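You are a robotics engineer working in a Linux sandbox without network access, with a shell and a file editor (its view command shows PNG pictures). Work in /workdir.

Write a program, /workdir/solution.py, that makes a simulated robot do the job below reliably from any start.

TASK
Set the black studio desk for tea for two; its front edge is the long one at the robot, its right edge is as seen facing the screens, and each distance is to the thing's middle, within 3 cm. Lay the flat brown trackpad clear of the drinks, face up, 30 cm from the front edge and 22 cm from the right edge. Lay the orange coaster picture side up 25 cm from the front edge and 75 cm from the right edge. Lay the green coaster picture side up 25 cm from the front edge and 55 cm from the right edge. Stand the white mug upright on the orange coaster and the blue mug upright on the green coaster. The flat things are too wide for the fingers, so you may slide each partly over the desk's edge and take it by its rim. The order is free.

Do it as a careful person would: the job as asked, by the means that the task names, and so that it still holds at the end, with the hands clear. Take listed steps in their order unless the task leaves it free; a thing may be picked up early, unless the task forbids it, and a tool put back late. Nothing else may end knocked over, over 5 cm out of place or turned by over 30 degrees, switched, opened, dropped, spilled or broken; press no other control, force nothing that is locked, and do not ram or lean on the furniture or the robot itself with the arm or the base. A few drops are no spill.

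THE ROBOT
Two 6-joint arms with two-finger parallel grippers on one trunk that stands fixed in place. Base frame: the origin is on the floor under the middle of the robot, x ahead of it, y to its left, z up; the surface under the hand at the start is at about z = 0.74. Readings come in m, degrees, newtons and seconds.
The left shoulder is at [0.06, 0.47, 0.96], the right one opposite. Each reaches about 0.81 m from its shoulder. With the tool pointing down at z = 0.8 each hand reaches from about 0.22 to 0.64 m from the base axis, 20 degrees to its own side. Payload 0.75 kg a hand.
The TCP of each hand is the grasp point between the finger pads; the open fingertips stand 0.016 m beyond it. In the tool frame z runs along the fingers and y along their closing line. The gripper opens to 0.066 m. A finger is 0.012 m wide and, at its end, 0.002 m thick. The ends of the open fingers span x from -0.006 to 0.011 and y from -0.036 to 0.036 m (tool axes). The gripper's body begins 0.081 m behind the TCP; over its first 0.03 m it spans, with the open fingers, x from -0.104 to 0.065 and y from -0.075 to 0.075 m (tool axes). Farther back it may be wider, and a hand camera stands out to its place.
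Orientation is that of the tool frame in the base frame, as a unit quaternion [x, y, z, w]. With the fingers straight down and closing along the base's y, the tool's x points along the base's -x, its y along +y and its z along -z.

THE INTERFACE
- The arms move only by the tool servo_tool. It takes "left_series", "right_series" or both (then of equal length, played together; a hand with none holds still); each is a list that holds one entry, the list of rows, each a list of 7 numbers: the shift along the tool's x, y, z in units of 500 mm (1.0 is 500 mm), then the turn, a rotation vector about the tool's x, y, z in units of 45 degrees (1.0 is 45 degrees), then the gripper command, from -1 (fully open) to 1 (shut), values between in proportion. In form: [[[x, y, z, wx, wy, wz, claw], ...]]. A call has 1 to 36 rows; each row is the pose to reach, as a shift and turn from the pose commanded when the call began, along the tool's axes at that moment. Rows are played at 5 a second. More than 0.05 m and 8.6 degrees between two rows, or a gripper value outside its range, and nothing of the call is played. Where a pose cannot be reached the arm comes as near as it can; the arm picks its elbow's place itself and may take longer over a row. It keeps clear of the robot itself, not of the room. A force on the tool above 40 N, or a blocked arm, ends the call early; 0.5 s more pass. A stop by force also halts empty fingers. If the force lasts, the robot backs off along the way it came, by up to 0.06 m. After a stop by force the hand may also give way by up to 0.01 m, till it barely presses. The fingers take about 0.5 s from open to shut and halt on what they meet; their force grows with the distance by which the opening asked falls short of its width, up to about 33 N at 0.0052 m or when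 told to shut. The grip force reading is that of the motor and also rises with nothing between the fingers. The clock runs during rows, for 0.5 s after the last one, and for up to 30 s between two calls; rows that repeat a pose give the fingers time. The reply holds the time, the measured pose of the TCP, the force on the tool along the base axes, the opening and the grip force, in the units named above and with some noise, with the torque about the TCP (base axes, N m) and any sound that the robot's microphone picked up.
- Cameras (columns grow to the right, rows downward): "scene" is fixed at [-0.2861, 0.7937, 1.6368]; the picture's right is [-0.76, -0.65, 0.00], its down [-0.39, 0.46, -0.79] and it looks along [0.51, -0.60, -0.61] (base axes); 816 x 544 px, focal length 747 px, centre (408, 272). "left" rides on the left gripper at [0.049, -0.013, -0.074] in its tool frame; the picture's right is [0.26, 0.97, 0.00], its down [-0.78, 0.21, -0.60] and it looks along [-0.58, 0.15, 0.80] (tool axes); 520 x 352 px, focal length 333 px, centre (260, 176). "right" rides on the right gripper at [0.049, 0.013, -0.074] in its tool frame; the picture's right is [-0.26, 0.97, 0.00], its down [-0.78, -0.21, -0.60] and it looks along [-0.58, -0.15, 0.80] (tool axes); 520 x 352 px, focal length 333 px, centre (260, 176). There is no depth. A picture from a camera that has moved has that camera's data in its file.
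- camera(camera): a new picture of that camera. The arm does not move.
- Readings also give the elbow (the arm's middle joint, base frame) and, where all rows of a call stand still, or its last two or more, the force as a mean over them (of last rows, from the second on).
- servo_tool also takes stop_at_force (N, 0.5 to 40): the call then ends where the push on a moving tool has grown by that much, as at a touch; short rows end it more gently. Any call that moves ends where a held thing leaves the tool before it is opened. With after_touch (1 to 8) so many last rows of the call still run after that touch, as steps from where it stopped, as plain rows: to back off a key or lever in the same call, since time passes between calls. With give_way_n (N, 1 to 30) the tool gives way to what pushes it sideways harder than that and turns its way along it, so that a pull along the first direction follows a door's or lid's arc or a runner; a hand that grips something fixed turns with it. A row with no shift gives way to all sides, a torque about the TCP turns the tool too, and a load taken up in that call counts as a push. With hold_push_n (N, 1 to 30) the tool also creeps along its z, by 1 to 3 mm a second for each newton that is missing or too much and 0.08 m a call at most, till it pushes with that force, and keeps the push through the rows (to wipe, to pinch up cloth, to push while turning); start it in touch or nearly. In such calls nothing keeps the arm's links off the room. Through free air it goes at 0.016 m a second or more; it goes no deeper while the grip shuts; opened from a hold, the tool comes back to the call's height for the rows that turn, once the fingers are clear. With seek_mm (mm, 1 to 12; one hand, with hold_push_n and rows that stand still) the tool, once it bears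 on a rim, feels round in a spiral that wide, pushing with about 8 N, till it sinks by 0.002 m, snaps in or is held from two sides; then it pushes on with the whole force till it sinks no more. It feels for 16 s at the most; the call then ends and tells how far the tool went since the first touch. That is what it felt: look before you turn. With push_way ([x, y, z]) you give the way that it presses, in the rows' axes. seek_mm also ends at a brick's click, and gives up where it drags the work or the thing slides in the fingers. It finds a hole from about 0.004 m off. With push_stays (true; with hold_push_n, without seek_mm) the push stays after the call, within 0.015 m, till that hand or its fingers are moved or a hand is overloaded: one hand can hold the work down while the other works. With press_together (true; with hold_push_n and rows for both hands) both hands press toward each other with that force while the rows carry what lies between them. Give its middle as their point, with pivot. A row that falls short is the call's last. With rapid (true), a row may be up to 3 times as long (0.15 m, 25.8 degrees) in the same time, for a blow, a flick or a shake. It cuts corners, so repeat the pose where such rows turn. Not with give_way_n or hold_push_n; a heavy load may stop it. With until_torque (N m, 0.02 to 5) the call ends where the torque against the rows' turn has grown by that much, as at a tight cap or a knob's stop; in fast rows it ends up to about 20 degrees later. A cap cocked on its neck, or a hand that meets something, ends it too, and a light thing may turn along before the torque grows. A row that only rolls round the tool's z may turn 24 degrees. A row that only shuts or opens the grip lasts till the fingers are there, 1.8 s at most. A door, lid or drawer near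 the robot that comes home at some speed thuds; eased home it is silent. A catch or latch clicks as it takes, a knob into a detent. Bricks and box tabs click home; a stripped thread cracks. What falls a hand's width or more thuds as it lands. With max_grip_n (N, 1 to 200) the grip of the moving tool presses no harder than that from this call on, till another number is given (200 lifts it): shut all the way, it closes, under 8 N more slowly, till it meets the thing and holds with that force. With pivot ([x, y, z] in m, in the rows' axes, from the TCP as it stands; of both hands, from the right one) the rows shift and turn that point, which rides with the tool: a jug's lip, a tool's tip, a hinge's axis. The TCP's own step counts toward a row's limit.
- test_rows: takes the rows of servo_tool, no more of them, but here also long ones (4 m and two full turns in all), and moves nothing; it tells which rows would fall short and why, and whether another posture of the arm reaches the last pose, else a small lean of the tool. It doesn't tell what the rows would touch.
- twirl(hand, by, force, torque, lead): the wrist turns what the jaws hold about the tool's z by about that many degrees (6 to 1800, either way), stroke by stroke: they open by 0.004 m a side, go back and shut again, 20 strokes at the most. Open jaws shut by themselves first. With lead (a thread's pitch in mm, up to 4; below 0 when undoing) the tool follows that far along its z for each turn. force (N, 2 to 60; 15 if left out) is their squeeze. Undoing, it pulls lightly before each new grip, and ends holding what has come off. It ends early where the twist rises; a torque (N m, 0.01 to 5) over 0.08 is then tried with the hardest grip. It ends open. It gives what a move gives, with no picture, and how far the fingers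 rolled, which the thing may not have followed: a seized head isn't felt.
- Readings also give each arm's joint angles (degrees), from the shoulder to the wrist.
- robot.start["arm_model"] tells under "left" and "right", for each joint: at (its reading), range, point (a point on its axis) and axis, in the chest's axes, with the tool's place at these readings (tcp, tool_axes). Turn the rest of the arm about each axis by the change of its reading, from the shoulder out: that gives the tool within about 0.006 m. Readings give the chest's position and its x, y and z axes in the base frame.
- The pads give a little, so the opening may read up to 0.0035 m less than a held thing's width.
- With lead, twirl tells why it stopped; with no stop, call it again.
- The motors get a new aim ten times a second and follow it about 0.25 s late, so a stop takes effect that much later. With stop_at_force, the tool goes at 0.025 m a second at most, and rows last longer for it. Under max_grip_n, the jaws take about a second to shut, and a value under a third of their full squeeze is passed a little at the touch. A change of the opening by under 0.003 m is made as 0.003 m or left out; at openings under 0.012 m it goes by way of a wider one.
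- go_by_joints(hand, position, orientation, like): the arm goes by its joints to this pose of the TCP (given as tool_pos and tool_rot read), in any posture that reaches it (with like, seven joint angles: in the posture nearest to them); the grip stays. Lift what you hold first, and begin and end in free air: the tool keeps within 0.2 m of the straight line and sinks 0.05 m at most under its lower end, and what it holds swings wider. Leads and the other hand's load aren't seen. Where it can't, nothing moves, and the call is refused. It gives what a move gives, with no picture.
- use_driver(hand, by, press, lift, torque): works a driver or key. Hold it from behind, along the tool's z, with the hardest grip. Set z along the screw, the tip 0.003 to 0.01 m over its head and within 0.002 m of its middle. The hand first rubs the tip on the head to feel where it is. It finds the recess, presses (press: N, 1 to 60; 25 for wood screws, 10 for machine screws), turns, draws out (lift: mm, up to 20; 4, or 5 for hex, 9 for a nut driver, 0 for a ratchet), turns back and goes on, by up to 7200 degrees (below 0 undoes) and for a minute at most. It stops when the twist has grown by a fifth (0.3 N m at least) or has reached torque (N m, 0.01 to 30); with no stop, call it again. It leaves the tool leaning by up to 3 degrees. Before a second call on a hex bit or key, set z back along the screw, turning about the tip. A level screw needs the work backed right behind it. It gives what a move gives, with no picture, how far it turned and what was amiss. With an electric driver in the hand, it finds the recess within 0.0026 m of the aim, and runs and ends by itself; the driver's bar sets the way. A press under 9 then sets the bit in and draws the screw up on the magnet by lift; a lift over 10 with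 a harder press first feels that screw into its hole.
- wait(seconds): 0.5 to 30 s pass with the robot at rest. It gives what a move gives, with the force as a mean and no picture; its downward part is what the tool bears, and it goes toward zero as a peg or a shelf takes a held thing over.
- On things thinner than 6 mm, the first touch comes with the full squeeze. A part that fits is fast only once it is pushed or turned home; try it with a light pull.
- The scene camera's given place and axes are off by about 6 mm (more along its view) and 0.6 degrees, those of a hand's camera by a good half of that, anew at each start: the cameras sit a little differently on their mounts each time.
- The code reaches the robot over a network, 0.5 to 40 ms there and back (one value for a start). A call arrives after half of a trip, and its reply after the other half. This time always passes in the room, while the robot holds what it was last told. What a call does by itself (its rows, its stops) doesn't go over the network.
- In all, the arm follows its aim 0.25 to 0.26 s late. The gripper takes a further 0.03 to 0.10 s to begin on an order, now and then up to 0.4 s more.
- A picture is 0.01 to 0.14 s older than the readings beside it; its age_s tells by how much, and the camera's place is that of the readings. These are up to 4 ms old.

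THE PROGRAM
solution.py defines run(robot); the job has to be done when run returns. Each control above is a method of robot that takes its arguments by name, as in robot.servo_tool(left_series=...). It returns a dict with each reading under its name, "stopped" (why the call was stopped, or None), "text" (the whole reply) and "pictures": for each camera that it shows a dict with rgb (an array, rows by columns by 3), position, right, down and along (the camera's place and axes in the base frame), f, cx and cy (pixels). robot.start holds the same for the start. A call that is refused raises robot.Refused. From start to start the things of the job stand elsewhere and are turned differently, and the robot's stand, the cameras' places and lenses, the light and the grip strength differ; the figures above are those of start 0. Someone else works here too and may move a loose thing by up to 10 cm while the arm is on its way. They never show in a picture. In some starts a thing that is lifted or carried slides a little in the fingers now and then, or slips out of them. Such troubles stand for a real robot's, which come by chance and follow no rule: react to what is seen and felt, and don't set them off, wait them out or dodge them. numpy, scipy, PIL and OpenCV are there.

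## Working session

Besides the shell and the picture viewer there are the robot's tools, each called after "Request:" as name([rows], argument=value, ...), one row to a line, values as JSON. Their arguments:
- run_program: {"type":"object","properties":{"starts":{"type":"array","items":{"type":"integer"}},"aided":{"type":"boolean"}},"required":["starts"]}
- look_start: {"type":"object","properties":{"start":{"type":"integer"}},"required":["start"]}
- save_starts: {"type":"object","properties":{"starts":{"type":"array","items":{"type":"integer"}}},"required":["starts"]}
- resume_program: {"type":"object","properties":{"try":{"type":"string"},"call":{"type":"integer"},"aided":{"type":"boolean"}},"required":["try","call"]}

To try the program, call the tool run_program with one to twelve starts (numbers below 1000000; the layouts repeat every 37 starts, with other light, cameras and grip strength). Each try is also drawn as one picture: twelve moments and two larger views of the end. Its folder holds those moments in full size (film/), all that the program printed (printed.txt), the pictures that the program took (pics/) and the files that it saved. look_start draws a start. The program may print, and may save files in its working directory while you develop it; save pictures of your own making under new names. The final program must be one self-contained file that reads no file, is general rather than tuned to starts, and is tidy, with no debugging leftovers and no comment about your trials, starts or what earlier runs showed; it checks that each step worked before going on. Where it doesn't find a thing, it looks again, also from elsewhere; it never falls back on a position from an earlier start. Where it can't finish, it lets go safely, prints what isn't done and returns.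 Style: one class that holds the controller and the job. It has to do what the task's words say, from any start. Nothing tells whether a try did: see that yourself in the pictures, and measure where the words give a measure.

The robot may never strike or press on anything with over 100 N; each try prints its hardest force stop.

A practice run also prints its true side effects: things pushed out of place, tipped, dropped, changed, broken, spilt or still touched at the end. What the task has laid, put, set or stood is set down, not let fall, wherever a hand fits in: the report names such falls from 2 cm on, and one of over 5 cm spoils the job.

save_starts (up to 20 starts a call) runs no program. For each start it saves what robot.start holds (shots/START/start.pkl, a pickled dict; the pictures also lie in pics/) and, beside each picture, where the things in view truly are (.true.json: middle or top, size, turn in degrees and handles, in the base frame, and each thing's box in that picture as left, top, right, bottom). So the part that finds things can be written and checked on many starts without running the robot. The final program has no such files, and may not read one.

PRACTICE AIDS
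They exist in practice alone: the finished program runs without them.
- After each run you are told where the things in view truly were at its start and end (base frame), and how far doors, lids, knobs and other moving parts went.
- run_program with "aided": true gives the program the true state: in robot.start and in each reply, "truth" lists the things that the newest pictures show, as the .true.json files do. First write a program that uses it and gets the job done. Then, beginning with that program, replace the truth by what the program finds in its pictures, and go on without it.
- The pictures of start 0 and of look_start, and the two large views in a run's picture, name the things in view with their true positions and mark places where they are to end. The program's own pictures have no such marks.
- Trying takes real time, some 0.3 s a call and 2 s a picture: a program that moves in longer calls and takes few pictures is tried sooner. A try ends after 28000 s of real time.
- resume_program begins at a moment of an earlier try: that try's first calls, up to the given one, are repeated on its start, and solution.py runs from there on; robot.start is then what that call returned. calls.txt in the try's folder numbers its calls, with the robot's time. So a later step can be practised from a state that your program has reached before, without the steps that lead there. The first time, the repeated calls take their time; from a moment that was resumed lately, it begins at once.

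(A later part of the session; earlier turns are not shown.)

View /workdir/runs/002_start1/pics/000_scene.png

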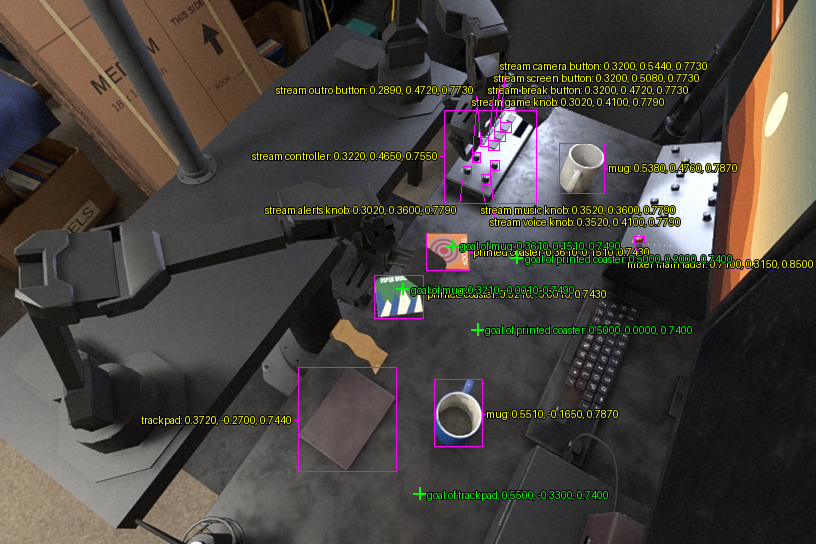

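```bash
cd /workdir; mkdir -p dev; cat > dev/tab.py <<'E'
import pickle, json, numpy as np
from PIL import Image, ImageDraw
for s in range(37):
    d=pickle.load(open(f'shots/{s}/start.pkl','rb'))
    t=json.load(open(f'shots/{s}/pics/000_scene.true.json'))['things']
    p=d['pictures']['scene']
    print(s,'cam',p['position'].round(2),p['along'].round(2),round(p['f']),p['rgb'].shape, 'chest',d['chest position'],d['chest axes'][0], 'sh', d['arm_model']['left']['point'][1])
    for x in t:
        if x['name'] in('trackpad','printed coaster','mug','studio desk top'):
            print('     ',x['name'],x.get('centre',x.get('top')),x['yaw'],x['size'],x.get('tilt'))
    print('     others', [(x['name'],x.get('centre',x.get('top'))) for x in t if x['name'] not in('trackpad','printed coaster','mug','studio desk top') and 'key' not in x['name'] and 'stream' not in x['name'] and 'space' not in x['name'] and 'fader' not in x['name']])
for k in range(0,37,6):
    W=Image.new('RGB',(816*2,544*3))
    for i,s in enumerate(range(k,min(k+6,37))):
        d=pickle.load(open(f'shots/{s}/start.pkl','rb'))
        im=Image.fromarray(d['pictures']['scene']['rgb']); ImageDraw.Draw(im).text((5,5),str(s),fill=(255,255,0))
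        W.paste(im,(816*(i%2),544*(i//2)))
    W.save(f'dev/sheet{k//6}.png')
E
python3 dev/tab.py
```

```text
0 cam [-0.29  0.79  1.64] [ 0.51 -0.6  -0.61] 747 (544, 816, 3) chest [0.0002, -0.0, 0.9599] [1.0, -0.0002, 0.0] sh [0.06, 0.47, 0.0]
      trackpad [0.307, -0.281, 0.744] -93.0 [0.16, 0.115, 0.008] 0
      studio desk top [0.605, 0.09, 0.74] -90.0 [1.24, 0.68] None
      printed coaster [0.306, 0.148, 0.743] -136.0 [0.095, 0.095, 0.006] 0
      printed coaster [0.32, -0.027, 0.743] 5.0 [0.095, 0.095, 0.006] 0
      mug [0.583, 0.345, 0.787] -98.0 [0.116, 0.078, 0.095] 0
      mug [0.485, -0.138, 0.787] -29.0 [0.116, 0.078, 0.095] 0
     others []
1 cam [ 0.56 -0.39  1.66] [-0.24  0.41 -0.88] 477 (544, 816, 3) chest [-0.0001, 0.0001, 0.9601] [1.0, -0.0002, 0.0] sh [0.06, 0.47, 0.0]
      trackpad [0.372, -0.27, 0.744] -93.0 [0.16, 0.115, 0.008] 0
      studio desk top [0.605, 0.09, 0.74] -90.0 [1.24, 0.68] None
      printed coaster [0.361, 0.151, 0.743] -61.0 [0.095, 0.095, 0.006] 0
      printed coaster [0.321, -0.001, 0.743] 38.0 [0.095, 0.095, 0.006] 0
      mug [0.538, 0.476, 0.787] -89.0 [0.116, 0.078, 0.095] 0
      mug [0.551, -0.165, 0.787] 98.0 [0.116, 0.078, 0.095] 0
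     others []
2 cam [0.55 0.6  1.63] [-0.21 -0.52 -0.83] 507 (544, 816, 3) chest [-0.0, 0.0001, 0.96] [1.0, -0.0002, 0.0] sh [0.06, 0.47, 0.0]
      trackpad [0.311, -0.252, 0.744] -93.0 [0.16, 0.115, 0.008] 0
      studio desk top [0.605, 0.09, 0.74] -90.0 [1.24, 0.68] None
      printed coaster [0.391, 0.161, 0.743] -107.0 [0.095, 0.095, 0.006] 0
      printed coaster [0.334, -0.03, 0.743] -63.0 [0.095, 0.095, 0.006] 0
      mug [0.491, 0.438, 0.787] -11.0 [0.116, 0.078, 0.095] 0
      mug [0.556, -0.157, 0.787] -170.0 [0.116, 0.078, 0.095] 0
     others []
3 cam [0.74 0.75 1.5 ] [-0.36 -0.62 -0.7 ] 554 (544, 816, 3) chest [0.0002, 0.0002, 0.9598] [1.0, -0.0002, 0.0] sh [0.06, 0.47, 0.0]
      trackpad [0.401, -0.264, 0.744] -93.0 [0.16, 0.115, 0.008] 0
      studio desk top [0.655, 0.09, 0.74] -90.0 [1.24, 0.68] None
      printed coaster [0.376, 0.16, 0.743] -77.0 [0.095, 0.095, 0.006] 0
      printed coaster [0.385, 0.002, 0.743] 35.0 [0.095, 0.095, 0.006] 0
      mug [0.547, 0.491, 0.787] 125.0 [0.116, 0.078, 0.095] 0
      mug [0.542, -0.133, 0.787] 173.0 [0.116, 0.078, 0.095] 0
     others []
4 cam [ 0.6  -0.62  1.4 ] [-0.3   0.7  -0.65] 556 (544, 816, 3) chest [0.0, -0.0, 0.9602] [1.0, -0.0002, 0.0] sh [0.06, 0.47, 0.0]
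      trackpad [0.38, -0.223, 0.744] -93.0 [0.16, 0.115, 0.008] 0
      studio desk top [0.605, 0.14, 0.74] -90.0 [1.24, 0.68] None
      printed coaster [0.345, 0.186, 0.743] 23.0 [0.095, 0.095, 0.006] 0
      printed coaster [0.296, 0.05, 0.743] 171.0 [0.095, 0.095, 0.006] 0
      mug [0.608, 0.46, 0.787] 78.0 [0.116, 0.078, 0.095] 0
      mug [0.532, -0.088, 0.787] 152.0 [0.116, 0.078, 0.095] 0
     others []
5 cam [-0.39  0.83  1.55] [ 0.61 -0.61 -0.51] 747 (544, 816, 3) chest [0.0001, 0.0001, 0.96] [1.0, -0.0002, 0.0] sh [0.06, 0.47, 0.0]
      trackpad [0.367, -0.266, 0.744] -93.0 [0.16, 0.115, 0.008] 0
      studio desk top [0.605, 0.09, 0.74] -90.0 [1.24, 0.68] None
      printed coaster [0.368, 0.165, 0.743] 115.0 [0.095, 0.095, 0.006] 0
      printed coaster [0.35, -0.014, 0.743] 143.0 [0.095, 0.095, 0.006] 0
      mug [0.556, 0.406, 0.787] 113.0 [0.116, 0.078, 0.095] 0
      mug [0.538, -0.138, 0.787] -173.0 [0.116, 0.078, 0.095] 0
     others []
6 cam [ 0.32 -0.74  1.34] [-0.05  0.8  -0.59] 530 (544, 816, 3) chest [-0.0, -0.0, 0.9601] [1.0, -0.0002, 0.0] sh [0.06, 0.47, 0.0]
      trackpad [0.315, -0.294, 0.744] -93.0 [0.16, 0.115, 0.008] 0
      studio desk top [0.605, 0.09, 0.74] -90.0 [1.24, 0.68] None
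      printed coaster [0.36, 0.158, 0.743] -122.0 [0.095, 0.095, 0.006] 0
      printed coaster [0.33, -0.01, 0.743] -90.0 [0.095, 0.095, 0.006] 0
      mug [0.514, 0.388, 0.787] -36.0 [0.116, 0.078, 0.095] 0
      mug [0.465, -0.114, 0.787] 20.0 [0.116, 0.078, 0.095] 0
     others []
7 cam [ 0.96 -0.75  1.68] [-0.45  0.55 -0.7 ] 747 (544, 816, 3) chest [0.0001, 0.0001, 0.9598] [1.0, -0.0002, 0.0] sh [0.06, 0.47, 0.0]
      trackpad [0.379, -0.28, 0.744] -93.0 [0.16, 0.115, 0.008] 0
      studio desk top [0.655, 0.09, 0.74] -90.0 [1.24, 0.68] None
      printed coaster [0.397, 0.158, 0.743] 139.0 [0.095, 0.095, 0.006] 0
      printed coaster [0.447, -0.023, 0.743] -149.0 [0.095, 0.095, 0.006] 0
      mug [0.516, 0.476, 0.787] 58.0 [0.116, 0.078, 0.095] 0
      mug [0.605, -0.152, 0.787] -19.0 [0.116, 0.078, 0.095] 0
     others []
8 cam [ 0.72 -0.41  1.56] [-0.36  0.45 -0.82] 538 (544, 816, 3) chest [0.0001, 0.0001, 0.9599] [1.0, 0.0, 0.0] sh [0.06, 0.47, 0.0]
      trackpad [0.376, -0.207, 0.744] -93.0 [0.16, 0.115, 0.008] 0
      studio desk top [0.655, 0.14, 0.74] -90.0 [1.24, 0.68] None
      printed coaster [0.425, 0.196, 0.743] 151.0 [0.095, 0.095, 0.006] 0
      printed coaster [0.445, 0.051, 0.743] 16.0 [0.095, 0.095, 0.006] 0
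      mug [0.607, 0.412, 0.787] 26.0 [0.116, 0.078, 0.095] 0
      mug [0.574, -0.097, 0.787] -169.0 [0.116, 0.078, 0.095] 0
     others []
9 cam [0.69 0.8  1.4 ] [-0.29 -0.71 -0.65] 565 (544, 816, 3) chest [0.0001, -0.0, 0.9599] [1.0, 0.0, 0.0] sh [0.06, 0.47, 0.0]
      trackpad [0.449, -0.26, 0.744] -93.0 [0.16, 0.115, 0.008] 0
      studio desk top [0.655, 0.09, 0.74] -90.0 [1.24, 0.68] None
      printed coaster [0.35, 0.133, 0.743] -124.0 [0.095, 0.095, 0.006] 0
      printed coaster [0.401, -0.029, 0.743] 84.0 [0.095, 0.095, 0.006] 0
      mug [0.669, 0.431, 0.787] -83.0 [0.116, 0.078, 0.095] 0
      mug [0.603, -0.13, 0.787] 73.0 [0.116, 0.078, 0.095] 0
     others []
10 cam [-0.1   0.54  1.54] [ 0.53 -0.46 -0.71] 645 (544, 816, 3) chest [-0.0, -0.0001, 0.96] [1.0, 0.0, 0.0] sh [0.06, 0.47, 0.0]
      trackpad [0.37, -0.204, 0.744] -93.0 [0.16, 0.115, 0.008] 0
      studio desk top [0.605, 0.14, 0.74] -90.0 [1.24, 0.68] None
      printed coaster [0.315, 0.202, 0.743] 97.0 [0.095, 0.095, 0.006] 0
      printed coaster [0.325, 0.031, 0.743] -25.0 [0.095, 0.095, 0.006] 0
      mug [0.536, 0.46, 0.787] -146.0 [0.116, 0.078, 0.095] 0
      mug [0.597, -0.098, 0.787] -65.0 [0.116, 0.078, 0.095] 0
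     others [('backup drive plug', [0.75, -0.098, 0.79])]
11 cam [0.44 0.76 1.47] [-0.07 -0.69 -0.73] 614 (544, 816, 3) chest [0.0001, -0.0001, 0.96] [1.0, -0.0002, 0.0] sh [0.06, 0.47, 0.0]
      trackpad [0.3, -0.266, 0.744] -93.0 [0.16, 0.115, 0.008] 0
      studio desk top [0.605, 0.09, 0.74] -90.0 [1.24, 0.68] None
      printed coaster [0.376, 0.155, 0.743] 26.0 [0.095, 0.095, 0.006] 0
      printed coaster [0.359, -0.025, 0.743] 82.0 [0.095, 0.095, 0.006] 0
      mug [0.556, 0.411, 0.787] 146.0 [0.116, 0.078, 0.095] 0
      mug [0.568, -0.125, 0.787] -20.0 [0.116, 0.078, 0.095] 0
     others [('backup drive plug', [0.75, -0.148, 0.79]), ('backup drive lead', [0.794, -0.135, 0.832])]
12 cam [ 0.72 -0.64  1.33] [-0.47  0.66 -0.59] 588 (544, 816, 3) chest [0.0001, -0.0001, 0.9598] [1.0, -0.0002, 0.0] sh [0.06, 0.47, 0.0]
      trackpad [0.31, -0.294, 0.744] -93.0 [0.16, 0.115, 0.008] 0
      studio desk top [0.605, 0.09, 0.74] -90.0 [1.24, 0.68] None
      printed coaster [0.295, 0.167, 0.743] -84.0 [0.095, 0.095, 0.006] 0
      printed coaster [0.315, 0.003, 0.743] -178.0 [0.095, 0.095, 0.006] 0
      mug [0.511, 0.381, 0.787] 145.0 [0.116, 0.078, 0.095] 0
      mug [0.461, -0.165, 0.787] -122.0 [0.116, 0.078, 0.095] 0
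     others []
13 cam [ 0.76 -0.32  1.61] [-0.44  0.29 -0.85] 553 (544, 816, 3) chest [-0.0003, 0.0001, 0.96] [1.0, -0.0002, 0.0] sh [0.06, 0.47, 0.0]
      trackpad [0.375, -0.326, 0.744] -93.0 [0.16, 0.115, 0.008] 0
      studio desk top [0.605, 0.04, 0.74] -90.0 [1.24, 0.68] None
      printed coaster [0.311, 0.115, 0.743] -126.0 [0.095, 0.095, 0.006] 0
      printed coaster [0.313, -0.037, 0.743] 73.0 [0.095, 0.095, 0.006] 0
      mug [0.487, 0.319, 0.787] 136.0 [0.116, 0.078, 0.095] 0
      mug [0.523, -0.236, 0.787] 4.0 [0.116, 0.078, 0.095] 0
     others []
14 cam [ 0.76 -0.5   1.47] [-0.39  0.57 -0.72] 535 (544, 816, 3) chest [-0.0, -0.0, 0.96] [1.0, -0.0002, 0.0] sh [0.06, 0.47, 0.0]
      trackpad [0.382, -0.255, 0.744] -93.0 [0.16, 0.115, 0.008] 0
      studio desk top [0.605, 0.09, 0.74] -90.0 [1.24, 0.68] None
      printed coaster [0.356, 0.154, 0.743] 115.0 [0.095, 0.095, 0.006] 0
      printed coaster [0.318, 0.0, 0.743] 113.0 [0.095, 0.095, 0.006] 0
      mug [0.513, 0.399, 0.787] -19.0 [0.116, 0.078, 0.095] 0
      mug [0.58, -0.148, 0.787] 56.0 [0.116, 0.078, 0.095] 0
     others []
15 cam [ 0.75 -0.44  1.51] [-0.48  0.46 -0.75] 567 (544, 816, 3) chest [0.0001, 0.0001, 0.96] [1.0, 0.0, 0.0] sh [0.06, 0.47, 0.0]
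      trackpad [0.348, -0.238, 0.744] -93.0 [0.16, 0.115, 0.008] 0
      studio desk top [0.605, 0.14, 0.74] -90.0 [1.24, 0.68] None
      printed coaster [0.344, 0.215, 0.743] 83.0 [0.095, 0.095, 0.006] 0
      printed coaster [0.361, 0.051, 0.743] -11.0 [0.095, 0.095, 0.006] 0
      mug [0.453, 0.399, 0.787] 76.0 [0.116, 0.078, 0.095] 0
      mug [0.568, -0.117, 0.787] -169.0 [0.116, 0.078, 0.095] 0
     others []
16 cam [ 0.34 -0.78  1.34] [-0.    0.81 -0.58] 570 (544, 816, 3) chest [-0.0001, -0.0, 0.9601] [1.0, -0.0002, 0.0] sh [0.06, 0.47, 0.0]
      trackpad [0.359, -0.313, 0.744] -93.0 [0.16, 0.115, 0.008] 0
      studio desk top [0.605, 0.04, 0.74] -90.0 [1.24, 0.68] None
      printed coaster [0.3, 0.116, 0.743] -21.0 [0.095, 0.095, 0.006] 0
      printed coaster [0.306, -0.077, 0.743] -89.0 [0.095, 0.095, 0.006] 0
      mug [0.534, 0.289, 0.787] 76.0 [0.116, 0.078, 0.095] 0
      mug [0.538, -0.184, 0.787] -136.0 [0.116, 0.078, 0.095] 0
     others []
17 cam [0.6  0.96 1.65] [-0.17 -0.74 -0.65] 747 (544, 816, 3) chest [0.0, 0.0001, 0.96] [1.0, 0.0, 0.0] sh [0.06, 0.47, 0.0]
      trackpad [0.412, -0.288, 0.744] -93.0 [0.16, 0.115, 0.008] 0
      studio desk top [0.655, 0.09, 0.74] -90.0 [1.24, 0.68] None
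      printed coaster [0.363, 0.144, 0.743] 2.0 [0.095, 0.095, 0.006] 0
      printed coaster [0.367, 0.004, 0.743] -86.0 [0.095, 0.095, 0.006] 0
      mug [0.577, 0.336, 0.787] -131.0 [0.116, 0.078, 0.095] 0
      mug [0.623, -0.138, 0.787] 23.0 [0.116, 0.078, 0.095] 0
     others [('backup drive plug', [0.8, -0.148, 0.79])]
18 cam [0.4  0.66 1.48] [ 0.02 -0.7  -0.71] 554 (544, 816, 3) chest [0.0, 0.0, 0.96] [1.0, -0.0002, 0.0] sh [0.06, 0.47, 0.0]
      trackpad [0.358, -0.334, 0.744] -93.0 [0.16, 0.115, 0.008] 0
      studio desk top [0.655, 0.04, 0.74] -90.0 [1.24, 0.68] None
      printed coaster [0.415, 0.098, 0.743] -77.0 [0.095, 0.095, 0.006] 0
      printed coaster [0.364, -0.049, 0.743] 33.0 [0.095, 0.095, 0.006] 0
      mug [0.623, 0.34, 0.787] -11.0 [0.116, 0.078, 0.095] 0
      mug [0.602, -0.211, 0.787] 121.0 [0.116, 0.078, 0.095] 0
     others [('backup drive plug', [0.8, -0.198, 0.79]), ('backup start button', [0.844, -0.407, 0.889]), ('computer', [0.835, -0.33, 0.797])]
19 cam [0.67 0.65 1.45] [-0.31 -0.66 -0.69] 597 (544, 816, 3) chest [0.0001, 0.0, 0.9601] [1.0, 0.0, 0.0] sh [0.06, 0.47, 0.0]
      trackpad [0.393, -0.26, 0.744] -93.0 [0.16, 0.115, 0.008] 0
      studio desk top [0.655, 0.09, 0.74] -90.0 [1.24, 0.68] None
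      printed coaster [0.419, 0.159, 0.743] -174.0 [0.095, 0.095, 0.006] 0
      printed coaster [0.43, 0.01, 0.743] 144.0 [0.095, 0.095, 0.006] 0
      mug [0.558, 0.341, 0.787] -24.0 [0.116, 0.078, 0.095] 0
      mug [0.55, -0.162, 0.787] 20.0 [0.116, 0.078, 0.095] 0
     others []
20 cam [0.26 1.   1.71] [ 0.09 -0.75 -0.66] 747 (544, 816, 3) chest [0.0001, 0.0001, 0.9599] [1.0, -0.0002, 0.0] sh [0.06, 0.47, 0.0]
      trackpad [0.337, -0.385, 0.744] -93.0 [0.16, 0.115, 0.008] 0
      studio desk top [0.605, -0.01, 0.74] -90.0 [1.24, 0.68] None
      printed coaster [0.337, 0.066, 0.743] 21.0 [0.095, 0.095, 0.006] 0
      printed coaster [0.296, -0.091, 0.743] -95.0 [0.095, 0.095, 0.006] 0
      mug [0.568, 0.399, 0.787] 36.0 [0.116, 0.078, 0.095] 0
      mug [0.575, -0.25, 0.787] 125.0 [0.116, 0.078, 0.095] 0
     others []
21 cam [0.82 0.79 1.8 ] [-0.38 -0.57 -0.73] 747 (544, 816, 3) chest [-0.0, -0.0001, 0.9599] [1.0, -0.0002, 0.0] sh [0.06, 0.47, 0.0]
      trackpad [0.309, -0.307, 0.744] -93.0 [0.16, 0.115, 0.008] 0
      studio desk top [0.605, 0.04, 0.74] -90.0 [1.24, 0.68] None
      printed coaster [0.368, 0.111, 0.743] 177.0 [0.095, 0.095, 0.006] 0
      printed coaster [0.415, -0.042, 0.743] 46.0 [0.095, 0.095, 0.006] 0
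      mug [0.469, 0.389, 0.787] -70.0 [0.116, 0.078, 0.095] 0
      mug [0.537, -0.235, 0.787] 10.0 [0.116, 0.078, 0.095] 0
     others []
22 cam [0.68 0.67 1.38] [-0.36 -0.7  -0.62] 586 (544, 816, 3) chest [-0.0001, 0.0001, 0.9601] [1.0, -0.0002, 0.0] sh [0.06, 0.47, 0.0]
      trackpad [0.299, -0.314, 0.744] -93.0 [0.16, 0.115, 0.008] 0
      studio desk top [0.605, 0.04, 0.74] -90.0 [1.24, 0.68] None
      printed coaster [0.344, 0.115, 0.743] -60.0 [0.095, 0.095, 0.006] 0
      printed coaster [0.328, -0.047, 0.743] 90.0 [0.095, 0.095, 0.006] 0
      mug [0.596, 0.329, 0.787] 178.0 [0.116, 0.078, 0.095] 0
      mug [0.528, -0.163, 0.787] -13.0 [0.116, 0.078, 0.095] 0
     others [('backup drive plug', [0.75, -0.198, 0.79])]
23 cam [ 0.77 -0.7   1.32] [-0.43  0.69 -0.58] 616 (544, 816, 3) chest [0.0001, 0.0, 0.96] [1.0, -0.0002, 0.0] sh [0.06, 0.47, 0.0]
      trackpad [0.411, -0.322, 0.744] -93.0 [0.16, 0.115, 0.008] 0
      studio desk top [0.655, 0.04, 0.74] -90.0 [1.24, 0.68] None
      printed coaster [0.391, 0.096, 0.743] -67.0 [0.095, 0.095, 0.006] 0
      printed coaster [0.354, -0.062, 0.743] 86.0 [0.095, 0.095, 0.006] 0
      mug [0.607, 0.269, 0.787] 172.0 [0.116, 0.078, 0.095] 0
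      mug [0.562, -0.184, 0.787] -158.0 [0.116, 0.078, 0.095] 0
     others []
24 cam [ 0.65 -0.59  1.44] [-0.39  0.59 -0.71] 563 (544, 816, 3) chest [0.0001, -0.0002, 0.9599] [1.0, -0.0002, 0.0] sh [0.06, 0.47, 0.0]
      trackpad [0.304, -0.29, 0.744] -93.0 [0.16, 0.115, 0.008] 0
      studio desk top [0.605, 0.09, 0.74] -90.0 [1.24, 0.68] None
      printed coaster [0.372, 0.147, 0.743] 179.0 [0.095, 0.095, 0.006] 0
      printed coaster [0.376, -0.003, 0.743] 177.0 [0.095, 0.095, 0.006] 0
      mug [0.544, 0.321, 0.787] 88.0 [0.116, 0.078, 0.095] 0
      mug [0.473, -0.145, 0.787] 1.0 [0.116, 0.078, 0.095] 0
     others []
25 cam [0.64 0.62 1.52] [-0.26 -0.6  -0.76] 527 (544, 816, 3) chest [-0.0002, 0.0001, 0.96] [1.0, -0.0002, 0.0] sh [0.06, 0.47, 0.0]
      trackpad [0.418, -0.325, 0.744] -93.0 [0.16, 0.115, 0.008] 0
      studio desk top [0.655, 0.04, 0.74] -90.0 [1.24, 0.68] None
      printed coaster [0.423, 0.106, 0.743] -69.0 [0.095, 0.095, 0.006] 0
      printed coaster [0.375, -0.048, 0.743] -150.0 [0.095, 0.095, 0.006] 0
      mug [0.569, 0.385, 0.787] -173.0 [0.116, 0.078, 0.095] 0
      mug [0.57, -0.2, 0.787] 115.0 [0.116, 0.078, 0.095] 0
     others []
26 cam [0.62 0.81 1.79] [-0.2  -0.64 -0.75] 747 (544, 816, 3) chest [0.0001, -0.0001, 0.9601] [1.0, 0.0, 0.0] sh [0.06, 0.47, 0.0]
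      trackpad [0.316, -0.309, 0.744] -93.0 [0.16, 0.115, 0.008] 0
      studio desk top [0.605, 0.04, 0.74] -90.0 [1.24, 0.68] None
      printed coaster [0.352, 0.101, 0.743] -174.0 [0.095, 0.095, 0.006] 0
      printed coaster [0.302, -0.068, 0.743] 149.0 [0.095, 0.095, 0.006] 0
      mug [0.467, 0.314, 0.787] 71.0 [0.116, 0.078, 0.095] 0
      mug [0.597, -0.217, 0.787] 112.0 [0.116, 0.078, 0.095] 0
     others []
27 cam [0.45 0.61 1.57] [-0.09 -0.59 -0.8 ] 511 (544, 816, 3) chest [-0.0, -0.0001, 0.9598] [1.0, -0.0002, 0.0] sh [0.06, 0.47, 0.0]
      trackpad [0.303, -0.301, 0.744] -93.0 [0.16, 0.115, 0.008] 0
      studio desk top [0.605, 0.04, 0.74] -90.0 [1.24, 0.68] None
      printed coaster [0.362, 0.091, 0.743] 7.0 [0.095, 0.095, 0.006] 0
      printed coaster [0.39, -0.045, 0.743] -85.0 [0.095, 0.095, 0.006] 0
      mug [0.592, 0.369, 0.787] -4.0 [0.116, 0.078, 0.095] 0
      mug [0.57, -0.2, 0.787] 19.0 [0.116, 0.078, 0.095] 0
     others []
28 cam [ 0.79 -0.76  1.78] [-0.32  0.56 -0.76] 747 (544, 816, 3) chest [0.0, 0.0001, 0.96] [1.0, -0.0002, 0.0] sh [0.06, 0.47, 0.0]
      trackpad [0.454, -0.295, 0.744] -93.0 [0.16, 0.115, 0.008] 0
      studio desk top [0.655, 0.09, 0.74] -90.0 [1.24, 0.68] None
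      printed coaster [0.414, 0.155, 0.743] 158.0 [0.095, 0.095, 0.006] 0
      printed coaster [0.381, 0.005, 0.743] 75.0 [0.095, 0.095, 0.006] 0
      mug [0.528, 0.327, 0.787] -165.0 [0.116, 0.078, 0.095] 0
      mug [0.63, -0.145, 0.787] -66.0 [0.116, 0.078, 0.095] 0
     others []
29 cam [0.67 0.73 1.35] [-0.31 -0.73 -0.61] 619 (544, 816, 3) chest [0.0002, 0.0, 0.9601] [1.0, 0.0, 0.0] sh [0.06, 0.47, 0.0]
      trackpad [0.375, -0.339, 0.744] -93.0 [0.16, 0.115, 0.008] 0
      studio desk top [0.655, 0.04, 0.74] -90.0 [1.24, 0.68] None
      printed coaster [0.348, 0.112, 0.743] 89.0 [0.095, 0.095, 0.006] 0
      printed coaster [0.35, -0.074, 0.743] 162.0 [0.095, 0.095, 0.006] 0
      mug [0.614, 0.351, 0.787] -121.0 [0.116, 0.078, 0.095] 0
      mug [0.604, -0.204, 0.787] 66.0 [0.116, 0.078, 0.095] 0
     others [('backup drive plug', [0.8, -0.198, 0.79])]
30 cam [ 0.34 -0.59  1.52] [-0.03  0.67 -0.74] 499 (544, 816, 3) chest [-0.0, -0.0, 0.96] [1.0, -0.0002, 0.0] sh [0.06, 0.47, 0.0]
      trackpad [0.416, -0.244, 0.744] -93.0 [0.16, 0.115, 0.008] 0
      studio desk top [0.605, 0.14, 0.74] -90.0 [1.24, 0.68] None
      printed coaster [0.311, 0.216, 0.743] -93.0 [0.095, 0.095, 0.006] 0
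      printed coaster [0.295, 0.053, 0.743] -86.0 [0.095, 0.095, 0.006] 0
      mug [0.513, 0.445, 0.787] 139.0 [0.116, 0.078, 0.095] 0
      mug [0.544, -0.113, 0.787] 90.0 [0.116, 0.078, 0.095] 0
     others []
31 cam [-0.24  0.57  1.33] [ 0.66 -0.55 -0.51] 667 (544, 816, 3) chest [0.0002, -0.0002, 0.9599] [1.0, -0.0002, 0.0] sh [0.06, 0.47, 0.0]
      trackpad [0.341, -0.218, 0.744] -93.0 [0.16, 0.115, 0.008] 0
      studio desk top [0.605, 0.14, 0.74] -90.0 [1.24, 0.68] None
      printed coaster [0.322, 0.187, 0.743] -170.0 [0.095, 0.095, 0.006] 0
      printed coaster [0.336, 0.061, 0.743] 177.0 [0.095, 0.095, 0.006] 0
      mug [0.51, 0.41, 0.787] 10.0 [0.116, 0.078, 0.095] 0
      mug [0.552, -0.112, 0.787] -176.0 [0.116, 0.078, 0.095] 0
     others []
32 cam [0.82 0.57 1.59] [-0.46 -0.46 -0.76] 566 (544, 816, 3) chest [-0.0001, -0.0001, 0.96] [1.0, -0.0002, 0.0] sh [0.06, 0.47, 0.0]
      trackpad [0.389, -0.282, 0.744] -93.0 [0.16, 0.115, 0.008] 0
      studio desk top [0.655, 0.09, 0.74] -90.0 [1.24, 0.68] None
      printed coaster [0.368, 0.133, 0.743] 168.0 [0.095, 0.095, 0.006] 0
      printed coaster [0.422, 0.005, 0.743] -99.0 [0.095, 0.095, 0.006] 0
      mug [0.53, 0.49, 0.787] 40.0 [0.116, 0.078, 0.095] 0
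      mug [0.595, -0.173, 0.787] 10.0 [0.116, 0.078, 0.095] 0
     others []
33 cam [0.29 0.86 1.32] [ 0.06 -0.83 -0.55] 718 (544, 816, 3) chest [-0.0001, -0.0, 0.9599] [1.0, -0.0002, 0.0] sh [0.06, 0.47, 0.0]
      trackpad [0.411, -0.22, 0.744] -93.0 [0.16, 0.115, 0.008] 0
      studio desk top [0.605, 0.14, 0.74] -90.0 [1.24, 0.68] None
      printed coaster [0.369, 0.192, 0.743] 71.0 [0.095, 0.095, 0.006] 0
      printed coaster [0.324, 0.027, 0.743] -165.0 [0.095, 0.095, 0.006] 0
      mug [0.478, 0.414, 0.787] -165.0 [0.116, 0.078, 0.095] 0
      mug [0.546, -0.097, 0.787] 89.0 [0.116, 0.078, 0.095] 0
     others []
34 cam [-0.04  1.18  1.55] [ 0.31 -0.78 -0.54] 747 (544, 816, 3) chest [0.0001, 0.0, 0.9601] [1.0, -0.0002, 0.0] sh [0.06, 0.47, 0.0]
      trackpad [0.328, -0.239, 0.744] -93.0 [0.16, 0.115, 0.008] 0
      studio desk top [0.605, 0.14, 0.74] -90.0 [1.24, 0.68] None
      printed coaster [0.338, 0.184, 0.743] 84.0 [0.095, 0.095, 0.006] 0
      printed coaster [0.321, 0.025, 0.743] -44.0 [0.095, 0.095, 0.006] 0
      mug [0.495, 0.53, 0.787] -173.0 [0.116, 0.078, 0.095] 0
      mug [0.595, -0.131, 0.787] 4.0 [0.116, 0.078, 0.095] 0
     others [('backup drive plug', [0.75, -0.098, 0.79]), ('backup drive lead', [0.794, -0.085, 0.832])]
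35 cam [ 0.66 -0.48  1.54] [-0.32  0.54 -0.78] 509 (544, 816, 3) chest [0.0, 0.0001, 0.96] [1.0, -0.0002, 0.0] sh [0.06, 0.47, 0.0]
      trackpad [0.361, -0.2, 0.745] -93.0 [0.16, 0.115, 0.008] 1
      studio desk top [0.655, 0.14, 0.74] -90.0 [1.24, 0.68] None
      printed coaster [0.372, 0.186, 0.743] 55.0 [0.095, 0.095, 0.006] 0
      printed coaster [0.37, 0.028, 0.743] 109.0 [0.095, 0.095, 0.006] 0
      mug [0.636, 0.5, 0.787] 101.0 [0.116, 0.078, 0.095] 0
      mug [0.63, -0.105, 0.787] -114.0 [0.116, 0.078, 0.095] 0
     others []
36 cam [0.66 0.5  1.59] [-0.26 -0.51 -0.82] 528 (544, 816, 3) chest [-0.0, -0.0001, 0.9599] [1.0, 0.0, 0.0] sh [0.06, 0.47, 0.0]
      trackpad [0.435, -0.308, 0.744] -93.0 [0.16, 0.115, 0.008] 0
      studio desk top [0.655, 0.04, 0.74] -90.0 [1.24, 0.68] None
      printed coaster [0.422, 0.088, 0.743] -59.0 [0.095, 0.095, 0.006] 0
      printed coaster [0.364, -0.075, 0.743] -106.0 [0.095, 0.095, 0.006] 0
      mug [0.571, 0.329, 0.787] -69.0 [0.116, 0.078, 0.095] 0
      mug [0.64, -0.2, 0.787] 3.0 [0.116, 0.078, 0.095] 0
     others []
```

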